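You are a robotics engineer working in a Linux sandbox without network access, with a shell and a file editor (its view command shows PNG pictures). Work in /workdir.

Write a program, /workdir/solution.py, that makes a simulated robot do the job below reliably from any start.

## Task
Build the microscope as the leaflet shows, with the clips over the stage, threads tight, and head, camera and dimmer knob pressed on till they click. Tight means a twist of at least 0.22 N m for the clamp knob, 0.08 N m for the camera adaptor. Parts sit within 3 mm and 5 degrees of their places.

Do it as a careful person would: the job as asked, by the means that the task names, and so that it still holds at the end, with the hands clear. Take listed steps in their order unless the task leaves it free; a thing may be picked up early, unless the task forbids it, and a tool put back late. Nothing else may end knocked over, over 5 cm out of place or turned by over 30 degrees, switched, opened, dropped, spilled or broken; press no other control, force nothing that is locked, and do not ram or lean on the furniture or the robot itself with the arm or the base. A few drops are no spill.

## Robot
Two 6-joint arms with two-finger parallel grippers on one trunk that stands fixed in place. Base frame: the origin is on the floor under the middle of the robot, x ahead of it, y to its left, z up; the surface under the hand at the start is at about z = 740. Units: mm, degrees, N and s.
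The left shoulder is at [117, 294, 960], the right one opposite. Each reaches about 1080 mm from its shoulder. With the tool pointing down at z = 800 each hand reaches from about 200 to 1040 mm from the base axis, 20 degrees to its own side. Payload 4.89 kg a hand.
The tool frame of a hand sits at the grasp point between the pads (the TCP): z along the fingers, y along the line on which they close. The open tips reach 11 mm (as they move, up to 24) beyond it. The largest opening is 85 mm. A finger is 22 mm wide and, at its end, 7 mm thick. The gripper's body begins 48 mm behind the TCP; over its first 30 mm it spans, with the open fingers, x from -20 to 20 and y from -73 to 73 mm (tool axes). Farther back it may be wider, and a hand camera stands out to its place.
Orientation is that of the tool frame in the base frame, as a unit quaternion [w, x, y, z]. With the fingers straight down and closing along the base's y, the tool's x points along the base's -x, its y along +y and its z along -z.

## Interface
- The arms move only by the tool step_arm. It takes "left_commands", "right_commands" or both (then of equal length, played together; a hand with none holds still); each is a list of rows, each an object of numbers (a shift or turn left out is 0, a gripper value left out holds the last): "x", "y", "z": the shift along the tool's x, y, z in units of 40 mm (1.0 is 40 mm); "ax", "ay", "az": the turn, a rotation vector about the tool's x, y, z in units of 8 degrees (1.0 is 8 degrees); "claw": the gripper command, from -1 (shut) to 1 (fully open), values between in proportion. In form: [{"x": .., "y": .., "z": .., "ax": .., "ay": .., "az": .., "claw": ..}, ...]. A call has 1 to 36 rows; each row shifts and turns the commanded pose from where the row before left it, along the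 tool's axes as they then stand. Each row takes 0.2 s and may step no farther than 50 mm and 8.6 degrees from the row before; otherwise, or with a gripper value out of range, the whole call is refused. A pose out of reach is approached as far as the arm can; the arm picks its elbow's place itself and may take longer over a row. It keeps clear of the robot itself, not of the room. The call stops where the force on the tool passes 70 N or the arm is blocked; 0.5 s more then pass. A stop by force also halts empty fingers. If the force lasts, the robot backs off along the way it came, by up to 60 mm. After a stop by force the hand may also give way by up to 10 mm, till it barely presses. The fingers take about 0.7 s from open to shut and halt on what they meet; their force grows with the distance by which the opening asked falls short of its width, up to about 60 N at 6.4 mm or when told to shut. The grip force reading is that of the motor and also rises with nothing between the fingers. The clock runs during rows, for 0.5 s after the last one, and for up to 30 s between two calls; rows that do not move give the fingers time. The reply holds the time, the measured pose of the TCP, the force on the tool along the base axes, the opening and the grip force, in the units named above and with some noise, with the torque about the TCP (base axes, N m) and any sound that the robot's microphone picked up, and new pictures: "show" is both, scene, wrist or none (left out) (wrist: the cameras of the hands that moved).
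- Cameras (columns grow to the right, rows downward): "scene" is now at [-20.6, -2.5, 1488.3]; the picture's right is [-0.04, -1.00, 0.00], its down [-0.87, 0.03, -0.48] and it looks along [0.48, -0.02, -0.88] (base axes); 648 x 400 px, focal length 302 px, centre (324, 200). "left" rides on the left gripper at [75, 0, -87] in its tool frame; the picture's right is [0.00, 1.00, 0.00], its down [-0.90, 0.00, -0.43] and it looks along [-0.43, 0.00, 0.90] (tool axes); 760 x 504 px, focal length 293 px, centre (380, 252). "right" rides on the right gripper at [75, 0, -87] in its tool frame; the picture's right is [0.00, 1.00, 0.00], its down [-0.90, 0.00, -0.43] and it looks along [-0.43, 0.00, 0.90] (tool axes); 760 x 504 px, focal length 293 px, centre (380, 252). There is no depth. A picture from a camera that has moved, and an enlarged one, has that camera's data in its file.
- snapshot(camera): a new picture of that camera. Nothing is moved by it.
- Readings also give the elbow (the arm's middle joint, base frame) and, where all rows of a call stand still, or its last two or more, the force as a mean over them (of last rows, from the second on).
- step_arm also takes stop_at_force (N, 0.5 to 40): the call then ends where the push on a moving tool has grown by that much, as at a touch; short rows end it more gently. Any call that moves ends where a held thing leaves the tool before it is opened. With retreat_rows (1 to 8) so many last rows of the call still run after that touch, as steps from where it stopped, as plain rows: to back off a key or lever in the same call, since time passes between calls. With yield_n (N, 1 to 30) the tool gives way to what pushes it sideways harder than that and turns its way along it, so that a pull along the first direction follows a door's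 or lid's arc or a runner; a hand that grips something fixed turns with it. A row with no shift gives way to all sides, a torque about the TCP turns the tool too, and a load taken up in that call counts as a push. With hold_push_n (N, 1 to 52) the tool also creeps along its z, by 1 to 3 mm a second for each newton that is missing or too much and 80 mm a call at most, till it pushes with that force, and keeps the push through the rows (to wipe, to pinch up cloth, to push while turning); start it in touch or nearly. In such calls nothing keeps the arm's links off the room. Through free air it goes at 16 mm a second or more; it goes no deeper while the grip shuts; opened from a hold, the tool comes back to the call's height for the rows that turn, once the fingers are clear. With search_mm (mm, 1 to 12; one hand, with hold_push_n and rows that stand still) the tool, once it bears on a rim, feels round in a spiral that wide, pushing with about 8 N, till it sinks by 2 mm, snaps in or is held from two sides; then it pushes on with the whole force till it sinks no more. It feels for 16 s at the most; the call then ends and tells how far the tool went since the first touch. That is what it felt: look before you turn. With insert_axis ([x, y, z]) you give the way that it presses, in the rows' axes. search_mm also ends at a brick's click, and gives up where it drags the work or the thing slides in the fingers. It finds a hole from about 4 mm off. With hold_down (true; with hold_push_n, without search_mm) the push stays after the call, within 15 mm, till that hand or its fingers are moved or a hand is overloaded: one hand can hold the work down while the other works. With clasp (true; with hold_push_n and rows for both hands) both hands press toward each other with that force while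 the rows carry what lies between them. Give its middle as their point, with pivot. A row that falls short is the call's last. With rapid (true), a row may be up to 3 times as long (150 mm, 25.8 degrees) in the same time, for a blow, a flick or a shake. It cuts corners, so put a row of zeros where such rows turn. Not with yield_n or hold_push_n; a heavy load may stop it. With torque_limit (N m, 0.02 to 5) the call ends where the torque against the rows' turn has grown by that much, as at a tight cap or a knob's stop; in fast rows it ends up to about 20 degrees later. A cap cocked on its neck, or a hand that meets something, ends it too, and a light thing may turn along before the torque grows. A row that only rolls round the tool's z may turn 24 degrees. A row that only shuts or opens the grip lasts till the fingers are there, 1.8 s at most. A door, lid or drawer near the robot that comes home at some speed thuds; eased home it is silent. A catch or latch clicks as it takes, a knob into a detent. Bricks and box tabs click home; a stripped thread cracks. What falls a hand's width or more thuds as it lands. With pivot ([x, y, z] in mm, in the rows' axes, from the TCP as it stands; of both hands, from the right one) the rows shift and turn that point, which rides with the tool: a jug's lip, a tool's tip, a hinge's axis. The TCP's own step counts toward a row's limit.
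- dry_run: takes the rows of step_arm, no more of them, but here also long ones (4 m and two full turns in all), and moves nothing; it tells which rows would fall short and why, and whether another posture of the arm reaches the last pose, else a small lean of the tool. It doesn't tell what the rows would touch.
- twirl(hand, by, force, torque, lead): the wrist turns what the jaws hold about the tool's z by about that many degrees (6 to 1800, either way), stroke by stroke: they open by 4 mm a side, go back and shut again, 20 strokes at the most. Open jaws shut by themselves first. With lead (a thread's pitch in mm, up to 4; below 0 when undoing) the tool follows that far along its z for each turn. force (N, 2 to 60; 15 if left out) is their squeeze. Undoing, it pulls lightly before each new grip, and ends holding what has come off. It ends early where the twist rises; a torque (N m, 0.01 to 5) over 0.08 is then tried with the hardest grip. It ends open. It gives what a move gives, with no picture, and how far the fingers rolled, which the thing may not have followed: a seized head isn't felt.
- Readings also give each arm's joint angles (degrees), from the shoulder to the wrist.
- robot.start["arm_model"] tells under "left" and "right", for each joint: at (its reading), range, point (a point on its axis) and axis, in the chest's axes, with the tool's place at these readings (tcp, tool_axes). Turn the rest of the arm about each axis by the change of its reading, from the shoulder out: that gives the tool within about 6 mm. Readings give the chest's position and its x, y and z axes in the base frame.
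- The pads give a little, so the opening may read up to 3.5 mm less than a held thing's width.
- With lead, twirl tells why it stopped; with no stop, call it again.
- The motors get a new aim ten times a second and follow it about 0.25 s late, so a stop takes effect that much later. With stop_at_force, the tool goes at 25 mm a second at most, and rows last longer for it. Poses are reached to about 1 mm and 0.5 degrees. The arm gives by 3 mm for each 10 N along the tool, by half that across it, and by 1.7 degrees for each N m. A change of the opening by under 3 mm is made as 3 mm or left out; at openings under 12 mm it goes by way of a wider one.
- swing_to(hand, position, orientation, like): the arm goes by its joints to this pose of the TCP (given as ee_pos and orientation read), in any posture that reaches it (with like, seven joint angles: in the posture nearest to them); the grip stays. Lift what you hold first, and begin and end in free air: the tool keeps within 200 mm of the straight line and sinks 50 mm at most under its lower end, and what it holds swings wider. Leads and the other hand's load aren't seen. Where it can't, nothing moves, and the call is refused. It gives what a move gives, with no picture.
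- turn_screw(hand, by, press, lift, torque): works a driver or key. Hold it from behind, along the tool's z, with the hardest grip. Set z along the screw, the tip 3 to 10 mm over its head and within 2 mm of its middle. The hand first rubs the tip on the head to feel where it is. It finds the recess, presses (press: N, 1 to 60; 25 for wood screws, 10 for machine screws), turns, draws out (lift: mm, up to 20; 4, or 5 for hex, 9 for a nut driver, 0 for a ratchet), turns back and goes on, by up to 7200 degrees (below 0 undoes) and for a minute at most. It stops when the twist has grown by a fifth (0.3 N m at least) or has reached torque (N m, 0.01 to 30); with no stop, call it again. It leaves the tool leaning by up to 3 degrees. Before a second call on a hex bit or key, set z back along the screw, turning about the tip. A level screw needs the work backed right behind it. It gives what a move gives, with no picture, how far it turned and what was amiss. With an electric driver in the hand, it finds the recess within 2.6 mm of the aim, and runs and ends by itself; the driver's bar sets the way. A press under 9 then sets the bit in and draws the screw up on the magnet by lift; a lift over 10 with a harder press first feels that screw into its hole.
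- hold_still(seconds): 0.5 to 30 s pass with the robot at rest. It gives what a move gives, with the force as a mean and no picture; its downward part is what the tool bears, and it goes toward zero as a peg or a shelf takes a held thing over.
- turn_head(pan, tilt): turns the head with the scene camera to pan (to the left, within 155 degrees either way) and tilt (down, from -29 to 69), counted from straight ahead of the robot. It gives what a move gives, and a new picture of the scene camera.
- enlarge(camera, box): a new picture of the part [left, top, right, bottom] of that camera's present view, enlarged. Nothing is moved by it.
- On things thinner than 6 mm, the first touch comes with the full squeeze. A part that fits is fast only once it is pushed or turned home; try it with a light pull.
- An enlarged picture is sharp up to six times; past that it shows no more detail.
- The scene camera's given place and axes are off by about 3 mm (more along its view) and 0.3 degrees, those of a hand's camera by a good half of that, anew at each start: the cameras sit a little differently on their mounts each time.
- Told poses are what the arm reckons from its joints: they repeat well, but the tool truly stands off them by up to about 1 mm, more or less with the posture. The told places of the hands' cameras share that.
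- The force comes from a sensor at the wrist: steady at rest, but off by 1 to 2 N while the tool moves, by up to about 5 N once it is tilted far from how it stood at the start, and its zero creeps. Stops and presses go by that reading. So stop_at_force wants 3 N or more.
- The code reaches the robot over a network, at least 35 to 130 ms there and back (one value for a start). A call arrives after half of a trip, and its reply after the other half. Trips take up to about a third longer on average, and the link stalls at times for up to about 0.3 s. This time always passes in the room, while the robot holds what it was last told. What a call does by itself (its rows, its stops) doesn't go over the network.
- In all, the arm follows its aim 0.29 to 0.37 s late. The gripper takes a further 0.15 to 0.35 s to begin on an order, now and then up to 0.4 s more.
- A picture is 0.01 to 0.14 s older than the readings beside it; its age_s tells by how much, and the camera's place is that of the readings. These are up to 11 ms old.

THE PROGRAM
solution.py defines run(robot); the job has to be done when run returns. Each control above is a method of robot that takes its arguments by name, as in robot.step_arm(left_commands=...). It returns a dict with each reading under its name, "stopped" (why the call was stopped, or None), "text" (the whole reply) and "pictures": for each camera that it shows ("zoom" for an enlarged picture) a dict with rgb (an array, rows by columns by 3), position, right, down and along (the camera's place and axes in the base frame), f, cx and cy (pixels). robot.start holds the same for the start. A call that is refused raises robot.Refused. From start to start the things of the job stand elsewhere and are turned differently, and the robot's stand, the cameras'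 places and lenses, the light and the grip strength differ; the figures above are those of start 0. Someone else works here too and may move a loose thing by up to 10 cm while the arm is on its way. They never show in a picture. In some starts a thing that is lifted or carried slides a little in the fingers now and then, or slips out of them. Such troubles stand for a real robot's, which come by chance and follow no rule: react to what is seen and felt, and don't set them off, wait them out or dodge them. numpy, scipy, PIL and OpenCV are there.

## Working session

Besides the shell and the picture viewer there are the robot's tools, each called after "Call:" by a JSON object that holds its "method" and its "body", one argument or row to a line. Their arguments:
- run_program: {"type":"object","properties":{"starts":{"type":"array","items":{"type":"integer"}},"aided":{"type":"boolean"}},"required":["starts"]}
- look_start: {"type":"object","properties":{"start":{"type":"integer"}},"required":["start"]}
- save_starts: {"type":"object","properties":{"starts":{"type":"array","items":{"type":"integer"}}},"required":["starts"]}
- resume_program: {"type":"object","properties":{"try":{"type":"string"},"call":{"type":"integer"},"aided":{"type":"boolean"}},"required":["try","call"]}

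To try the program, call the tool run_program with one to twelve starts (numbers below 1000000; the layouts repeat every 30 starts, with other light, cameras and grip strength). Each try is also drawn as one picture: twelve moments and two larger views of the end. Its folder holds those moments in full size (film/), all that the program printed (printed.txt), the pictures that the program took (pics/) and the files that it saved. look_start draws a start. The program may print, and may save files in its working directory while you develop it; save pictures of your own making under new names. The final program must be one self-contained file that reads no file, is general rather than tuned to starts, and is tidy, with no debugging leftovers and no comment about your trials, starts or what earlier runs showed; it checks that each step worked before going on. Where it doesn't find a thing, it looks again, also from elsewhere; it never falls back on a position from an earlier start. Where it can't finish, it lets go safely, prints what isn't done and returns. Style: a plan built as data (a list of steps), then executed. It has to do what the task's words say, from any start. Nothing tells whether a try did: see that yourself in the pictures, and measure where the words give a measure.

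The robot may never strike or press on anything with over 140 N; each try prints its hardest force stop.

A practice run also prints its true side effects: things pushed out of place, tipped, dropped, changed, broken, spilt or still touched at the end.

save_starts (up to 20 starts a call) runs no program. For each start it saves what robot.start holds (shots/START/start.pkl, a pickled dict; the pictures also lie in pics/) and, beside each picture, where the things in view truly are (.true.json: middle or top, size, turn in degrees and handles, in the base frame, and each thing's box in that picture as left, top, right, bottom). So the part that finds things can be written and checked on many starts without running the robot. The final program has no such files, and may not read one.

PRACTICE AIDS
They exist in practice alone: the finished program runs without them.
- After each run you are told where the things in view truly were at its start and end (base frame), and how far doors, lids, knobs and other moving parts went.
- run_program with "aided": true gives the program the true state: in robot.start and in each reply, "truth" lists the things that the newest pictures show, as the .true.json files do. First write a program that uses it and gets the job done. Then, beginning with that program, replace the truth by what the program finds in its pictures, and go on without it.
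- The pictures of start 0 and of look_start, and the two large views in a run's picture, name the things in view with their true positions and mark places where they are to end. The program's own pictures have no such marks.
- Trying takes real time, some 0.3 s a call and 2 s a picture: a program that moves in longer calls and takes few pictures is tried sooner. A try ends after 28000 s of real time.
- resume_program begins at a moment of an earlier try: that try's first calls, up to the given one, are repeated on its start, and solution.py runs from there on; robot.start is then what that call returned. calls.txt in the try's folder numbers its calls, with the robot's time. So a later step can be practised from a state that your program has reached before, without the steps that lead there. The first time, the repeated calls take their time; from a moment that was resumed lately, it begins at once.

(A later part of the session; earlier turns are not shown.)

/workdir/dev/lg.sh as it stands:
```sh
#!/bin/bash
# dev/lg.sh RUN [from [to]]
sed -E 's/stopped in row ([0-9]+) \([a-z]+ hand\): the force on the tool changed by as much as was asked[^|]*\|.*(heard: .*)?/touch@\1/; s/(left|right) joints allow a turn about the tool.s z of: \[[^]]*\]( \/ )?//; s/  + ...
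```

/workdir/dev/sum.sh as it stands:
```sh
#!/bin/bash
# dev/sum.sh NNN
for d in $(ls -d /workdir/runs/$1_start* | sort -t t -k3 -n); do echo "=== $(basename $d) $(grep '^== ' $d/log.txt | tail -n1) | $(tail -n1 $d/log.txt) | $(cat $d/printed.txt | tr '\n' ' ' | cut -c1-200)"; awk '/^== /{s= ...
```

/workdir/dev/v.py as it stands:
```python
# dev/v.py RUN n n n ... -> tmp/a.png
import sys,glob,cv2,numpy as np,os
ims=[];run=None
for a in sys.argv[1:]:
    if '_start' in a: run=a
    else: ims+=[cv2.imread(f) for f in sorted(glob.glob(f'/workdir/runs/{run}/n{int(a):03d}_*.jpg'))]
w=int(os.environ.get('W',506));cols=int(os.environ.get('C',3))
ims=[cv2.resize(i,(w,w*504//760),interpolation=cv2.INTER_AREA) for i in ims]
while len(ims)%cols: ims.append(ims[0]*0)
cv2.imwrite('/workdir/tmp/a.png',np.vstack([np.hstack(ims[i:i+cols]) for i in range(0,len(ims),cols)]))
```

Call:
{"method": "run_program", "body": {
  "starts": [18,7,44,31,35,42],
  "aided": true
}}

```text
start 18: the program ran to its end; ended at 2402 s after 1059 calls; force stops 0; side effects: none; picture: runs/019_start18/film.png
truly, at the start (base frame, mm): stage plate middle [290.0, 127.0, 756.0], turned -152.0 degrees; stage clip middle [390.0, 266.0, 756.0], turned 30.0 degrees; stage clip middle [413.0, 100.0, 756.0], turned -137.0 degrees; long spacer middle [372.0, -201.0, 770.0], turned 86.0 degrees; short spacer middle [488.0, 87.0, 758.0], turned 165.0 degrees; ring light middle [516.0, 180.0, 764.0], turned -90.0 degrees; focus arm middle [517.0, 253.0, 768.0], turned -90.0 degrees; column washer middle [560.0, 100.0, 754.0], turned -90.0 degrees; zoom body middle [289.0, 24.0, 787.0], turned 138.0 degrees; eye tube middle [433.0, -165.0, 769.0], turned -10.0 degrees; eyepiece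 middle [478.0, -146.0, 768.0], turned 174.0 degrees; eye cup middle [465.0, -220.0, 759.0], turned -151.0 degrees; eye tube middle [337.0, -134.0, 769.0], turned 50.0 degrees; eyepiece middle [277.0, -225.0, 768.0], turned 179.0 degrees; eye cup middle [276.0, -168.0, 759.0], turned -142.0 degrees; dimmer knob middle [294.0, -350.0, 752.0], turned -15.0 degrees
truly, at the end (base frame, mm): stage plate middle [445.0, -26.0, 774.0], turned -146.0 degrees; stage clip middle [463.0, -60.0, 776.0], turned 27.0 degrees; stage clip middle [462.0, 10.0, 776.0], turned 151.0 degrees; long spacer middle [540.0, -25.0, 792.0], turned 90.0 degrees; short spacer middle [540.0, -25.0, 848.0], turned 180.0 degrees; ring light middle [486.0, -25.0, 826.0], turned -90.0 degrees; focus arm middle [488.0, -25.0, 874.0], turned -90.0 degrees; column washer middle [541.0, -26.0, 896.0], turned -93.0 degrees; zoom body middle [445.0, -31.0, 871.0], turned -90.0 degrees; eye tube middle [430.0, -60.0, 941.0], turned -4.0 degrees; eyepiece middle [429.0, 9.0, 963.0], turned 177.0 degrees; eye cup middle [430.0, -60.0, 982.0], turned -139.0 degrees; eye tube middle [429.0, 9.0, 941.0], turned 55.0 degrees; eyepiece middle [430.0, -60.0, 963.0], turned 172.0 degrees; eye cup middle [429.0, 9.0, 982.0], turned -149.0 degrees; dimmer knob middle [390.0, -75.0, 780.0], turned -113.0 degrees
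The microscope is built.

start 7: the program ran to its end; ended at 1980 s after 788 calls; force stops 0; side effects: none; picture: runs/019_start7/film.png
truly, at the start (base frame, mm): stage plate middle [380.0, 110.0, 756.0], turned -90.0 degrees; stage clip middle [421.0, 243.0, 756.0], turned -21.0 degrees; stage clip middle [437.0, 204.0, 756.0], turned 6.0 degrees; long spacer middle [462.0, 143.0, 770.0], turned -95.0 degrees; short spacer middle [314.0, 132.0, 756.0], turned -173.0 degrees; ring light middle [566.0, 180.0, 764.0], turned -90.0 degrees; focus arm middle [551.0, 266.0, 768.0], turned 78.0 degrees; column washer middle [610.0, 100.0, 754.0], turned -90.0 degrees; zoom body middle [445.0, -171.0, 787.0], turned -90.0 degrees; eye tube middle [546.0, -302.0, 769.0], turned -82.0 degrees; eyepiece middle [420.0, -245.0, 770.0], turned -90.0 degrees; eye cup middle [360.0, -210.0, 759.0], turned -90.0 degrees; eye tube middle [520.0, -208.0, 769.0], turned 143.0 degrees; eyepiece middle [390.0, -385.0, 753.0], turned 13.0 degrees; eye cup middle [360.0, -280.0, 759.0], turned -90.0 degrees; dimmer knob middle [340.0, -132.0, 757.0], turned 117.0 degrees
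truly, at the end (base frame, mm): stage plate middle [495.0, -24.0, 774.0], turned -80.0 degrees; stage clip middle [513.0, -59.0, 776.0], turned 25.0 degrees; stage clip middle [513.0, 11.0, 776.0], turned 154.0 degrees; long spacer middle [590.0, -24.0, 792.0], turned -90.0 degrees; short spacer middle [590.0, -24.0, 848.0], turned 180.0 degrees; ring light middle [537.0, -24.0, 826.0], turned -90.0 degrees; focus arm middle [538.0, -24.0, 874.0], turned -90.0 degrees; column washer middle [590.0, -24.0, 896.0], turned -89.0 degrees; zoom body middle [496.0, -30.0, 871.0], turned -90.0 degrees; eye tube middle [480.0, -59.0, 941.0], turned -70.0 degrees; eyepiece middle [479.0, 10.0, 963.0], turned -92.0 degrees; eye cup middle [479.0, 10.0, 982.0], turned -96.0 degrees; eye tube middle [479.0, 10.0, 941.0], turned 145.0 degrees; eyepiece middle [480.0, -59.0, 963.0], turned 165.0 degrees; eye cup middle [480.0, -59.0, 982.0], turned -84.0 degrees; dimmer knob middle [440.0, -75.0, 780.0], turned 114.0 degrees
The microscope is built.

start 44: the program ran to its end; ended at 3250 s after 1434 calls; force stops 0; side effects: ms cup0 on the floor; picture: runs/019_start44/film.png
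truly, at the start (base frame, mm): stage plate middle [444.0, 172.0, 756.0], turned -117.0 degrees; stage clip middle [384.0, 272.0, 756.0], turned -79.0 degrees; stage clip middle [454.0, 242.0, 756.0], turned -75.0 degrees; long spacer middle [372.0, 23.0, 770.0], turned 19.0 degrees; short spacer middle [525.0, 149.0, 758.0], turned -162.0 degrees; ring light middle [642.0, 342.0, 764.0], turned -167.0 degrees; focus arm middle [504.0, 326.0, 768.0], turned -65.0 degrees; column washer middle [625.0, 154.0, 754.0], turned 154.0 degrees; zoom body middle [495.0, -120.0, 787.0], turned -90.0 degrees; eye tube middle [416.0, -90.0, 769.0], turned 143.0 degrees; eyepiece middle [718.0, -256.0, 768.0], turned -167.0 degrees; eye cup middle [558.0, -287.0, 759.0], turned 160.0 degrees; eye tube middle [410.0, -323.0, 754.0], turned 17.0 degrees; eyepiece middle [498.0, -284.0, 768.0], turned -111.0 degrees; eye cup middle [363.0, -217.0, 756.0], turned 154.0 degrees; dimmer knob middle [563.0, -127.0, 757.0], turned 59.0 degrees
truly, at the end (base frame, mm): stage plate middle [545.0, 25.0, 774.0], turned -122.0 degrees; stage clip middle [563.0, -10.0, 776.0], turned 26.0 degrees; stage clip middle [562.0, 61.0, 776.0], turned 151.0 degrees; long spacer middle [640.0, 25.0, 792.0], turned 0.0 degrees; short spacer middle [640.0, 25.0, 848.0], turned -180.0 degrees; ring light middle [586.0, 25.0, 826.0], turned -90.0 degrees; focus arm middle [588.0, 25.0, 874.0], turned -90.0 degrees; column washer middle [641.0, 25.0, 896.0], turned 159.0 degrees; zoom body middle [545.0, 20.0, 871.0], turned -90.0 degrees; eye tube middle [528.0, 59.0, 941.0], turned 151.0 degrees; eyepiece middle [528.0, -9.0, 963.0], turned -165.0 degrees; eye cup middle [152.0, -213.0, 18.0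], turned 7.0 degrees; eye tube middle [528.0, -9.0, 941.0], turned 53.0 degrees; eyepiece middle [528.0, 59.0, 963.0], turned -109.0 degrees; eye cup middle [528.0, 59.0, 982.0], turned 151.0 degrees; dimmer knob middle [490.0, -25.0, 780.0], turned 66.0 degrees

start 31: the program ran to its end; ended at 1974 s after 785 calls; force stops 0; side effects: none; picture: runs/019_start31/film.png
truly, at the start (base frame, mm): stage plate middle [380.0, 210.0, 756.0], turned -90.0 degrees; stage clip middle [322.0, 189.0, 753.0], turned 58.0 degrees; stage clip middle [450.0, 353.0, 756.0], turned -64.0 degrees; long spacer middle [460.0, 200.0, 770.0], turned -90.0 degrees; short spacer middle [326.0, 297.0, 758.0], turned 142.0 degrees; ring light middle [566.0, 280.0, 764.0], turned -90.0 degrees; focus arm middle [567.0, 353.0, 768.0], turned -90.0 degrees; column washer middle [364.0, 79.0, 754.0], turned 108.0 degrees; zoom body middle [472.0, -79.0, 787.0], turned 63.0 degrees; eye tube middle [708.0, -106.0, 769.0], turned -65.0 degrees; eyepiece middle [374.0, -16.0, 768.0], turned -83.0 degrees; eye cup middle [311.0, 7.0, 756.0], turned -129.0 degrees; eye tube middle [451.0, -180.0, 769.0], turned 89.0 degrees; eyepiece middle [375.0, -182.0, 768.0], turned 149.0 degrees; eye cup middle [362.0, -131.0, 759.0], turned -94.0 degrees; dimmer knob middle [331.0, -62.0, 757.0], turned 52.0 degrees
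truly, at the end (base frame, mm): stage plate middle [495.0, 76.0, 774.0], turned -88.0 degrees; stage clip middle [513.0, 111.0, 776.0], turned 152.0 degrees; stage clip middle [513.0, 40.0, 776.0], turned 26.0 degrees; long spacer middle [590.0, 75.0, 792.0], turned -90.0 degrees; short spacer middle [590.0, 75.0, 848.0], turned 180.0 degrees; ring light middle [537.0, 76.0, 826.0], turned -90.0 degrees; focus arm middle [538.0, 75.0, 874.0], turned -90.0 degrees; column washer middle [591.0, 75.0, 896.0], turned 114.0 degrees; zoom body middle [495.0, 70.0, 871.0], turned -90.0 degrees; eye tube middle [480.0, 41.0, 941.0], turned -55.0 degrees; eyepiece middle [479.0, 110.0, 963.0], turned -69.0 degrees; eye cup middle [479.0, 110.0, 982.0], turned -155.0 degrees; eye tube middle [479.0, 110.0, 941.0], turned 103.0 degrees; eyepiece middle [480.0, 41.0, 963.0], turned 160.0 degrees; eye cup middle [480.0, 41.0, 982.0], turned -92.0 degrees; dimmer knob middle [440.0, 25.0, 780.0], turned 50.0 degrees
The microscope is built.

start 35: the program ran to its end; ended at 2021 s after 856 calls; force stops 0; side effects: none; picture: runs/019_start35/film.png
truly, at the start (base frame, mm): stage plate middle [333.0, -52.0, 756.0], turned 136.0 degrees; stage clip middle [318.0, 137.0, 752.0], turned 23.0 degrees; stage clip middle [540.0, 118.0, 756.0], turned 111.0 degrees; long spacer middle [439.0, 173.0, 770.0], turned -10.0 degrees; short spacer middle [450.0, 282.0, 758.0], turned 84.0 degrees; ring light middle [566.0, 180.0, 764.0], turned -90.0 degrees; focus arm middle [567.0, 253.0, 768.0], turned -90.0 degrees; column washer middle [469.0, 85.0, 754.0], turned 6.0 degrees; zoom body middle [445.0, -171.0, 787.0], turned -90.0 degrees; eye tube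 middle [388.0, -197.0, 769.0], turned 164.0 degrees; eyepiece middle [420.0, -245.0, 770.0], turned -90.0 degrees; eye cup middle [319.0, -347.0, 754.0], turned 32.0 degrees; eye tube middle [540.0, -223.0, 769.0], turned 61.0 degrees; eyepiece middle [508.0, -151.0, 768.0], turned 140.0 degrees; eye cup middle [313.0, -166.0, 756.0], turned 82.0 degrees; dimmer knob middle [465.0, -358.0, 750.0], turned -1.0 degrees
truly, at the end (base frame, mm): stage plate middle [495.0, -24.0, 774.0], turned 126.0 degrees; stage clip middle [521.0, -66.0, 790.0], turned 174.0 degrees; stage clip middle [512.0, 11.0, 776.0], turned 152.0 degrees; long spacer middle [439.0, 173.0, 770.0], turned -10.0 degrees; short spacer middle [450.0, 282.0, 758.0], turned 84.0 degrees; ring light middle [567.0, 180.0, 764.0], turned -90.0 degrees; focus arm middle [568.0, 253.0, 768.0], turned -90.0 degrees; column washer middle [469.0, 85.0, 754.0], turned 6.0 degrees; zoom body middle [445.0, -170.0, 787.0], turned -90.0 degrees; eye tube middle [388.0, -197.0, 769.0], turned 164.0 degrees; eyepiece middle [420.0, -245.0, 770.0], turned -90.0 degrees; eye cup middle [319.0, -347.0, 754.0], turned 32.0 degrees; eye tube middle [540.0, -223.0, 769.0], turned 61.0 degrees; eyepiece middle [508.0, -151.0, 768.0], turned 140.0 degrees; eye cup middle [313.0, -166.0, 756.0], turned 82.0 degrees; dimmer knob middle [440.0, -75.0, 780.0], turned -87.0 degrees

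start 42: the program ran to its end; ended at 2005 s after 783 calls; force stops 0; side effects: none; picture: runs/019_start42/film.png
truly, at the start (base frame, mm): stage plate middle [280.0, 110.0, 756.0], turned -90.0 degrees; stage clip middle [259.0, 286.0, 757.0], turned -109.0 degrees; stage clip middle [231.0, 47.0, 756.0], turned -79.0 degrees; long spacer middle [324.0, 270.0, 770.0], turned 44.0 degrees; short spacer middle [421.0, 109.0, 758.0], turned 0.0 degrees; ring light middle [466.0, 180.0, 764.0], turned -90.0 degrees; focus arm middle [467.0, 253.0, 768.0], turned -90.0 degrees; column washer middle [330.0, 191.0, 754.0], turned -152.0 degrees; zoom body middle [245.0, -39.0, 787.0], turned -29.0 degrees; eye tube middle [339.0, -139.0, 769.0], turned 127.0 degrees; eyepiece middle [406.0, -151.0, 768.0], turned -172.0 degrees; eye cup middle [211.0, -123.0, 755.0], turned 16.0 degrees; eye tube middle [503.0, -334.0, 769.0], turned 8.0 degrees; eyepiece middle [252.0, -215.0, 768.0], turned -159.0 degrees; eye cup middle [277.0, -261.0, 759.0], turned -98.0 degrees; dimmer knob middle [594.0, -172.0, 757.0], turned 88.0 degrees
truly, at the end (base frame, mm): stage plate middle [395.0, -25.0, 774.0], turned -97.0 degrees; stage clip middle [413.0, -60.0, 776.0], turned 28.0 degrees; stage clip middle [413.0, 11.0, 776.0], turned 151.0 degrees; long spacer middle [490.0, -25.0, 792.0], turned 90.0 degrees; short spacer middle [490.0, -25.0, 848.0], turned 1.0 degrees; ring light middle [437.0, -25.0, 826.0], turned -90.0 degrees; focus arm middle [438.0, -25.0, 874.0], turned -89.0 degrees; column washer middle [491.0, -24.0, 896.0], turned -150.0 degrees; zoom body middle [395.0, -31.0, 871.0], turned -90.0 degrees; eye tube middle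 [378.0, 8.0, 941.0], turned 149.0 degrees; eyepiece middle [378.0, 8.0, 963.0], turned -156.0 degrees; eye cup middle [378.0, 8.0, 982.0], turned 6.0 degrees; eye tube middle [379.0, -60.0, 941.0], turned 15.0 degrees; eyepiece middle [379.0, -59.0, 963.0], turned 176.0 degrees; eye cup middle [379.0, -59.0, 982.0], turned -56.0 degrees; dimmer knob middle [340.0, -75.0, 780.0], turned -58.0 degrees
The microscope is built.
```

```bash
cd /workdir && W=190 bash dev/sum.sh 019; grep -h "PERCH\|aloft" runs/019_start*/log.txt | cut -c1-170
```

```text
=== 019_start7 == 19 right eye cup call 749 t 1875 real 2533 | end real 2706 cpu 258 520 MB | The microscope is built. 
  [] stock 20 of 20 t 119 [('short spacer', 313, 131, 757, 26), ('camera adaptor', 646, -290, 763, 90), ('eyepiece', 388, -385, 751, 91), ('stage clip', 437, 202, 757, 93), ('stage clip', 42
  [13]   # 518 step_arm | heard: thud / stopped in row 11 (right hand): the held thing left the tool; the commanded pose is now the measured one
  [13] 1391s TROUBLE the camera slipped out of the right hand
  [17] 1727s TROUBLE the eyepiece slipped out of the right hand
  [18] 1810s TROUBLE the fingers did not close on the eye cup as expected
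  [18] 1833s TROUBLE the fingers did not close on the eye cup as expected
=== 019_start18 == 19 right eye cup call 1020 t 2304 real 2706 | end real 2867 cpu 335 521 MB | The microscope is built. 
  [] stock 20 of 20 t 114 [('camera adaptor', 557, -232, 763, 91), ('dimmer knob', 295, -349, 750, 39), ('stage clip', 413, 101, 754, 89), ('stage clip', 389, 265, 755, 91)] ['scrap tray', '
  [12] 1237s TROUBLE the fingers met something on their way to the camera adaptor
  [12] 1256s TROUBLE the fingers met something on their way to the camera adaptor
  [12] stock 8 of 8 t 1314 [('camera adaptor', 558, -232, 762, 90)] ['scrap tray', 'tube rack', 'eyepiece rack', 'head rack', 'clip rack']
  [12] 1342s TROUBLE the fingers met something on their way to the camera adaptor
  [12] 1362s TROUBLE the fingers met something on their way to the camera adaptor
  [12] stock 8 of 8 t 1422 [('camera adaptor', 558, -232, 762, 89)] ['scrap tray', 'tube rack', 'eyepiece rack', 'head rack', 'clip rack']
  [12] 1454s TROUBLE the fingers met something on their way to the camera adaptor
  [12] 1470s TROUBLE the fingers met something on their way to the camera adaptor
  [12] stock 8 of 8 t 1531 [('camera adaptor', 558, -233, 762, 89)] ['scrap tray', 'tube rack', 'eyepiece rack', 'head rack', 'clip rack']
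  [12] 1598s TROUBLE the fingers met something on their way to the camera adaptor
  [12] 1618s TROUBLE the camera adaptor slipped out of the right hand
  [12] 1635s TROUBLE the fingers met something on their way to the camera adaptor
  [12] stock 8 of 8 t 1698 [('camera adaptor', 571, -230, 762, 90)] ['scrap tray', 'tube rack', 'eyepiece rack', 'head rack', 'clip rack']
  [12] 1739s TROUBLE the fingers met something on their way to the camera adaptor
  [12] 1853s TROUBLE the camera adaptor slipped out of the left hand
=== 019_start31 == 19 right eye cup call 746 t 1869 real 2609 | end real 2796 cpu 251 513 MB | The microscope is built. 
  [] stock 20 of 20 t 117 [('camera adaptor', 705, -201, 763, 91), ('eye cup', 310, 4, 753, 27), ('stage clip', 450, 353, 753, 87), ('stage clip', 322, 189, 752, 87)] ['scrap tray', 'head ra
  [3] 465s TROUBLE the stage clip is no longer where it was
  [3] 481s TROUBLE the fingers met something on their way to the stage clip
  [12]   # 494 step_arm | heard: thud / stopped in row 6 (right hand): the held thing left the tool; the commanded pose is now the measured one
  [12] 1256s TROUBLE the camera adaptor slipped out of the right hand
  [13] 1468s TROUBLE the camera slipped out of the right hand
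  [18] 1786s TROUBLE the eye cup slipped out of the left hand
=== 019_start35 == 3 right stage clip call 202 t 447 real 667 | end real 2147 cpu 641 734 MB | 
  [] stock 20 of 20 t 157 [('eye cup', 320, -348, 753, 20), ('eye cup', 315, -167, 755, 32), ('camera adaptor', 656, -323, 762, 89), ('dimmer knob', 466, -359, 748, 91), ('stage clip', 541, 
  [3] 588s TROUBLE it doesn't show which way the right stage clip points
  [3] 613s TROUBLE it doesn't show which way the right stage clip points
  [3] stock 17 of 17 t 809 [('eye cup', 315, -167, 755, 31), ('eye cup', 320, -348, 753, 17), ('camera adaptor', 654, -322, 762, 89), ('stage clip', 326, -326, 749, 93)] ['scrap tray', 'head
  [3] 829s TROUBLE there is no room to take the stage clip
  [3] stock 17 of 17 t 1023 [('eye cup', 320, -348, 753, 19), ('eye cup', 314, -167, 755, 31), ('camera adaptor', 654, -323, 762, 91), ('stage clip', 326, -327, 749, 92)] ['scrap tray', 'hea
  [3] stock 17 of 17 t 1199 [('camera adaptor', 654, -323, 762, 91), ('eye cup', 315, -167, 755, 32), ('eye cup', 320, -348, 753, 20), ('stage clip', 576, -162, 762, 25)] ['scrap tray', 'hea
  [3] stock 17 of 17 t 1337 [('eye cup', 320, -348, 752, 20), ('eye cup', 315, -167, 755, 32), ('camera adaptor', 654, -323, 763, 89), ('stage clip', 563, 187, 755, 71)] ['scrap tray', 'head
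  [3] stock 17 of 17 t 1459 [('head', 613, -190, 785, 15), ('eye cup', 320, -348, 753, 20), ('camera adaptor', 655, -323, 761, 90), ('eye cup', 315, -167, 755, 32)] ['scrap tray', 'head rack
  [3] 1459s TROUBLE no stage clip is to be seen
  [3] 1532s TROUBLE there is no room to take the stage clip
  [3] 1582s TROUBLE there is no clear way for the right hand
  [3] 1596s TROUBLE there is no room to take the stage clip
  [3] 1632s TROUBLE there is no room to take the stage clip
  [3] 1678s TROUBLE there is no clear way for the right hand
  [3] 1691s TROUBLE there is no room to take the stage clip
  [3] stock 17 of 17 t 1936 [('eye cup', 320, -348, 753, 19), ('camera adaptor', 654, -323, 762, 89), ('focus arm', 568, 253, 770, 16), ('eye cup', 314, -167, 755, 30), ('stage clip', 319, -
=== 019_start42 == 19 right eye cup call 736 t 1874 real 2557 | end real 2772 cpu 251 524 MB | The microscope is built. 
  [] stock 20 of 20 t 156 [('camera adaptor', 426, -279, 763, 90), ('eye cup', 210, -122, 754, 25), ('stage clip', 229, 46, 756, 93), ('stage clip', 258, 286, 756, 89)] ['scrap tray', 'head 
=== 019_start44 == 19 right eye cup call 912 t 2210 real 2739 | end real 3554 cpu 628 535 MB | 
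  [] stock 20 of 20 t 118 [('eye cup', 363, -215, 754, 31), ('camera adaptor', 754, -356, 752, 89), ('eye tube', 410, -321, 753, 82), ('stage clip', 452, 241, 755, 92), ('stage clip', 382, 2
  [0] 170s TROUBLE the fingers did not close on the dimmer knob as expected
  [9] 805s TROUBLE test
  [12] 1280s TROUBLE test
  [12] 1304s TROUBLE there is no room to take the camera adaptor
  [12] 1337s TROUBLE there is no room to take the camera adaptor
  [12] stock 8 of 8 t 1454 [('eye tube', 409, -321, 753, 82), ('eye cup', 363, -215, 755, 31), ('camera adaptor', 318, 283, 757, 72)] ['scrap tray', 'head rack', 'tube rack', 'eyepiece rack'
  [18] 2057s TROUBLE test
  [19] 2236s TROUBLE test
  [19]   # 927 step_arm | heard: thud, thud
  [19] stock 0 of 1 t 2426 [] ['scrap tray', 'head rack', 'tube rack', 'eyepiece rack', 'clip rack']
  [19] stock 0 of 1 t 2561 [] ['scrap tray', 'head rack', 'tube rack', 'eyepiece rack', 'clip rack']
  [19] stock 1 of 1 t 2701 [('eye cup', 1185, -539, 754, 27)] ['scrap tray', 'head rack', 'tube rack', 'eyepiece rack', 'clip rack']
  [19] stock 0 of 1 t 2829 [] ['scrap tray', 'head rack', 'tube rack', 'eyepiece rack', 'clip rack']
  [19] 2829s TROUBLE no eye cup is to be seen
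  [19] stock 0 of 1 t 2966 [] ['scrap tray', 'head rack', 'tube rack', 'eyepiece rack', 'clip rack']
  [19] stock 0 of 1 t 3104 [] ['scrap tray', 'head rack', 'tube rack', 'eyepiece rack', 'clip rack']
  [19] stock 1 of 1 t 3207 [('eye cup', 316, 285, 758, 65)] ['scrap tray', 'head rack', 'tube rack', 'eyepiece rack', 'clip rack']
 717s aloft [] [46]
 928s aloft [] [52]
 1106s aloft [] [57]
 1794s aloft [] [77]
 2021s aloft [] [82]
PERCH [-55, 0, -24]
 864s aloft [(array([585.,  22., 885.]), 0.59, 7918, 2.2), (array([585.,  22., 887.]), 0.63, 6854, 2.0), (array([585.,  22., 885.]), 0.57, 6096, 2.1), (array([585.,  23.,
PERCH [-38, 0, 0]
 1520s aloft [(array([529.,  26., 954.]), 0.36, 6344, 4.0), (array([529.,  26., 953.]), 0.27, 4720, 4.0)] [77]
PERCH [37.7, -34, 24.7]
 2119s aloft [(array([ 565.,   26., 1007.]), 0.34, 4391, 3.0)] [113]
PERCH [5, 0, 7]
 2314s aloft [] [127]
 2453s aloft [] [128]
 2588s aloft [] [129]
 2855s aloft [] [130]
 2993s aloft [] [131]
 3130s aloft [] [132]
 3250s aloft [] [135]
```

```bash
cd /workdir && W=250 bash dev/lg.sh 019_start35 | sed -n '/^== 3/,$p' | grep -v " track \| line up " | head -42
```

```text
== 3 right stage clip call 202 t 447 real 667
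 455s inspect False [309.1 138.7 744.1] 67.90 ERR [-11.1 2.7 -3.3] tilt 68 127 [21]
 467s inspect False [309.1 138.7 744.1] 67.90 ERR [-11.1 2.7 -3.3] tilt 68 127 [22]
 494s inspect False [310.8 139.2 744.5] 62.70 ERR [-7.9 1.7 -1.8] tilt 63 127 [23]
 504s inspect True [309. 139.3 742.3] 54.30 ERR [-10.6 1.6 -2.9] tilt 54 127 [24]
 504s move left w 14.40 open 28.40 cost 13.54 slants [39. 15.] tip [-2.4 -5.5 24.8] cam -148 to [521. -75. 757.] 0
 515s hover 0.28 [ 0.13 -0.13 -0.3 ] 0.32 ERR [-10.5 1.4 -3.1] tilt 54 127 [25]
 520s grip 14.00 14.40 33.0 [ 0.4 -0.8 1.4]
 531s load [0.2, 0.18, 0.11, 0.1, 0.11, 0.14, 0.2, 0.23, 0.15, 0.14, 0.13, 0.1] 461 [ 0.58 0.17 -0.67] [-0.34 -0.09 -2.25] ERR [ 3.7 3. -12.4] tilt 0 177 yaw -167.50 PRIOR [ 3.1 2.7 -11.7] [26]
 538s touch 1.34 14 [ 1.1 -0.7 1.4]
 540s down 1.09 [ 0.5 -0.6 1.7]
 544s check [0.21, 0.21, 0.14, 0.13] 550 [-0.1 0.4 1.16] [-0.34 0.01 -4.06] lean 0.21 0.60 ERR [ 2.2 1.3 -13.5] tilt 0 180 yaw -175.10 [27]
 555s check [0.32, 0.17, 0.16, 0.14] 209 [-0.36 0.61 -1.7 ] [-0.67 -0.53 -8.35] lean 0.37 0.97 ERR [ 1.8 0.2 -16.3] tilt 1 180 yaw -179.30 [28]
 555s colours 0.06 -1.70
 569s review [0.22 0.28 0.04 0.08] -157.24 [29]
 577s review [0.19 0.21 0.02 0.01] -157.28 [30]
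 588s review [0.15 0.16 0.06 0.03] -157.21 [31]
 588s TROUBLE it doesn't show which way the right stage clip points
 588s check [0.36, 0.29, 0.22, 0.13] 238 [-0.87 0.75 -0.35] [-0.66 -0.9 -3.29] lean 0.37 1.43 ERR [ 1.4 -2. -15. ] tilt 1 180 yaw 177.60 [32]
 588s colours -0.03 -0.35
 597s review [0.16 0.16 0.01 0.02] -160.82 [33]
 604s review [0.17 0.17 0.02 0.09] -156.79 [34]
 613s review [0.11 0.12 0.03 0.04] -154.09 [35]
 613s TROUBLE it doesn't show which way the right stage clip points
 613s check [0.17, 0.25, 0.17, 0.13] 277 [-0.58 0.27 2.23] [-0.16 -0.72 5.86] lean 0.25 1.45 ERR [ 1.6 -1.3 -12.4] tilt 1 180 yaw -176.60 [36]
 613s colours 0.08 2.23
 622s review [0.3 0.15 0.02 0.04] -157.76 [37]
 622s move right w 14.40 open 28.40 cost 5.65 slants [0. 0.] tip [ 0. 0. 26.3] cam -108 to [521. -76. 757.] 0
 628s hover 0.24 [-0.09 -0.07 -0.07] 0.38 ERR [ 1.9 -2.3 -14.7] tilt 0 180 yaw -179.40 [38]
 634s grip 14.00 14.40 31.5 [-1.5 -1. 4. ]
 646s check [0.03, 0.04, 0.04, 0.05] 217 [ 0.11 -0.35 13.01] [ 0.32 0.1 -0.51] lean 0.14 4.59 ERR [-6.7 4.7 -1.6] tilt 0 180 yaw -147.70 [39]
 650s check [0.03, 0.05, 0.05, 0.09] 306 [-0.02 -0.05 13.89] [-0.06 0.02 2.39] lean 0.10 4.39 ERR [-8.5 4.9 -0.8] tilt 0 180 yaw -145.00 [40]
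 655s check [0.03, 0.03, 0.04, 0.03] 219 [-0.01 -0.01 9.45] [0.06 0.02 0.1 ] lean 0.06 2.73 ERR [-6. 4.7 -5.2] tilt 0 180 yaw -146.90 [41]
 661s inspect False [514.3 -64.7 760. ] 0.40 ERR [ -6.6 2. -29.9] tilt 0 180 yaw -147.30 [42]
 669s inspect False [514.3 -64.7 760. ] 0.40 ERR [ -6.6 2. -29.9] tilt 0 180 yaw -147.30 [43]
 696s inspect False [522.8 -67.2 789.4] 179.40 ERR [ 0.7 -0.9 -0.8] tilt 179 180 [44]
 704s inspect False [522.8 -67.2 789.4] 179.40 ERR [ 0.7 -0.9 -0.8] tilt 179 180 [45]
 717s aloft [] [46]
 stock 17 of 17 t 809 [('eye cup', 315, -167, 755, 31), ('eye cup', 320, -348, 753, 17), ('camera adaptor', 654, -322, 762, 89), ('stage clip', 326, -326, 749, 93)] ['scrap tray', 'head rack', 'tube rack', 'clip rack', 'eyepiece rack']
 829s inspect True [ 326.3 -326.8 745.5] 81.50 ERR [-196. -260.5 -44.1] tilt 81 180 [47]
 829s TROUBLE there is no room to take the stage clip
 865s inspect False [ 326.3 -326.8 745.5] 81.50 ERR [-196. -260.5 -44.1] tilt 81 180 [48]
```

```bash
cd /workdir && W=400 C=4 python dev/v.py 019_start35 24 25 26 27 28 | head; python - <<'E'
import cv2
a=cv2.imread('/workdir/tmp/a.png');print(a.shape)
E
```

```text
(795, 1600, 3)
```

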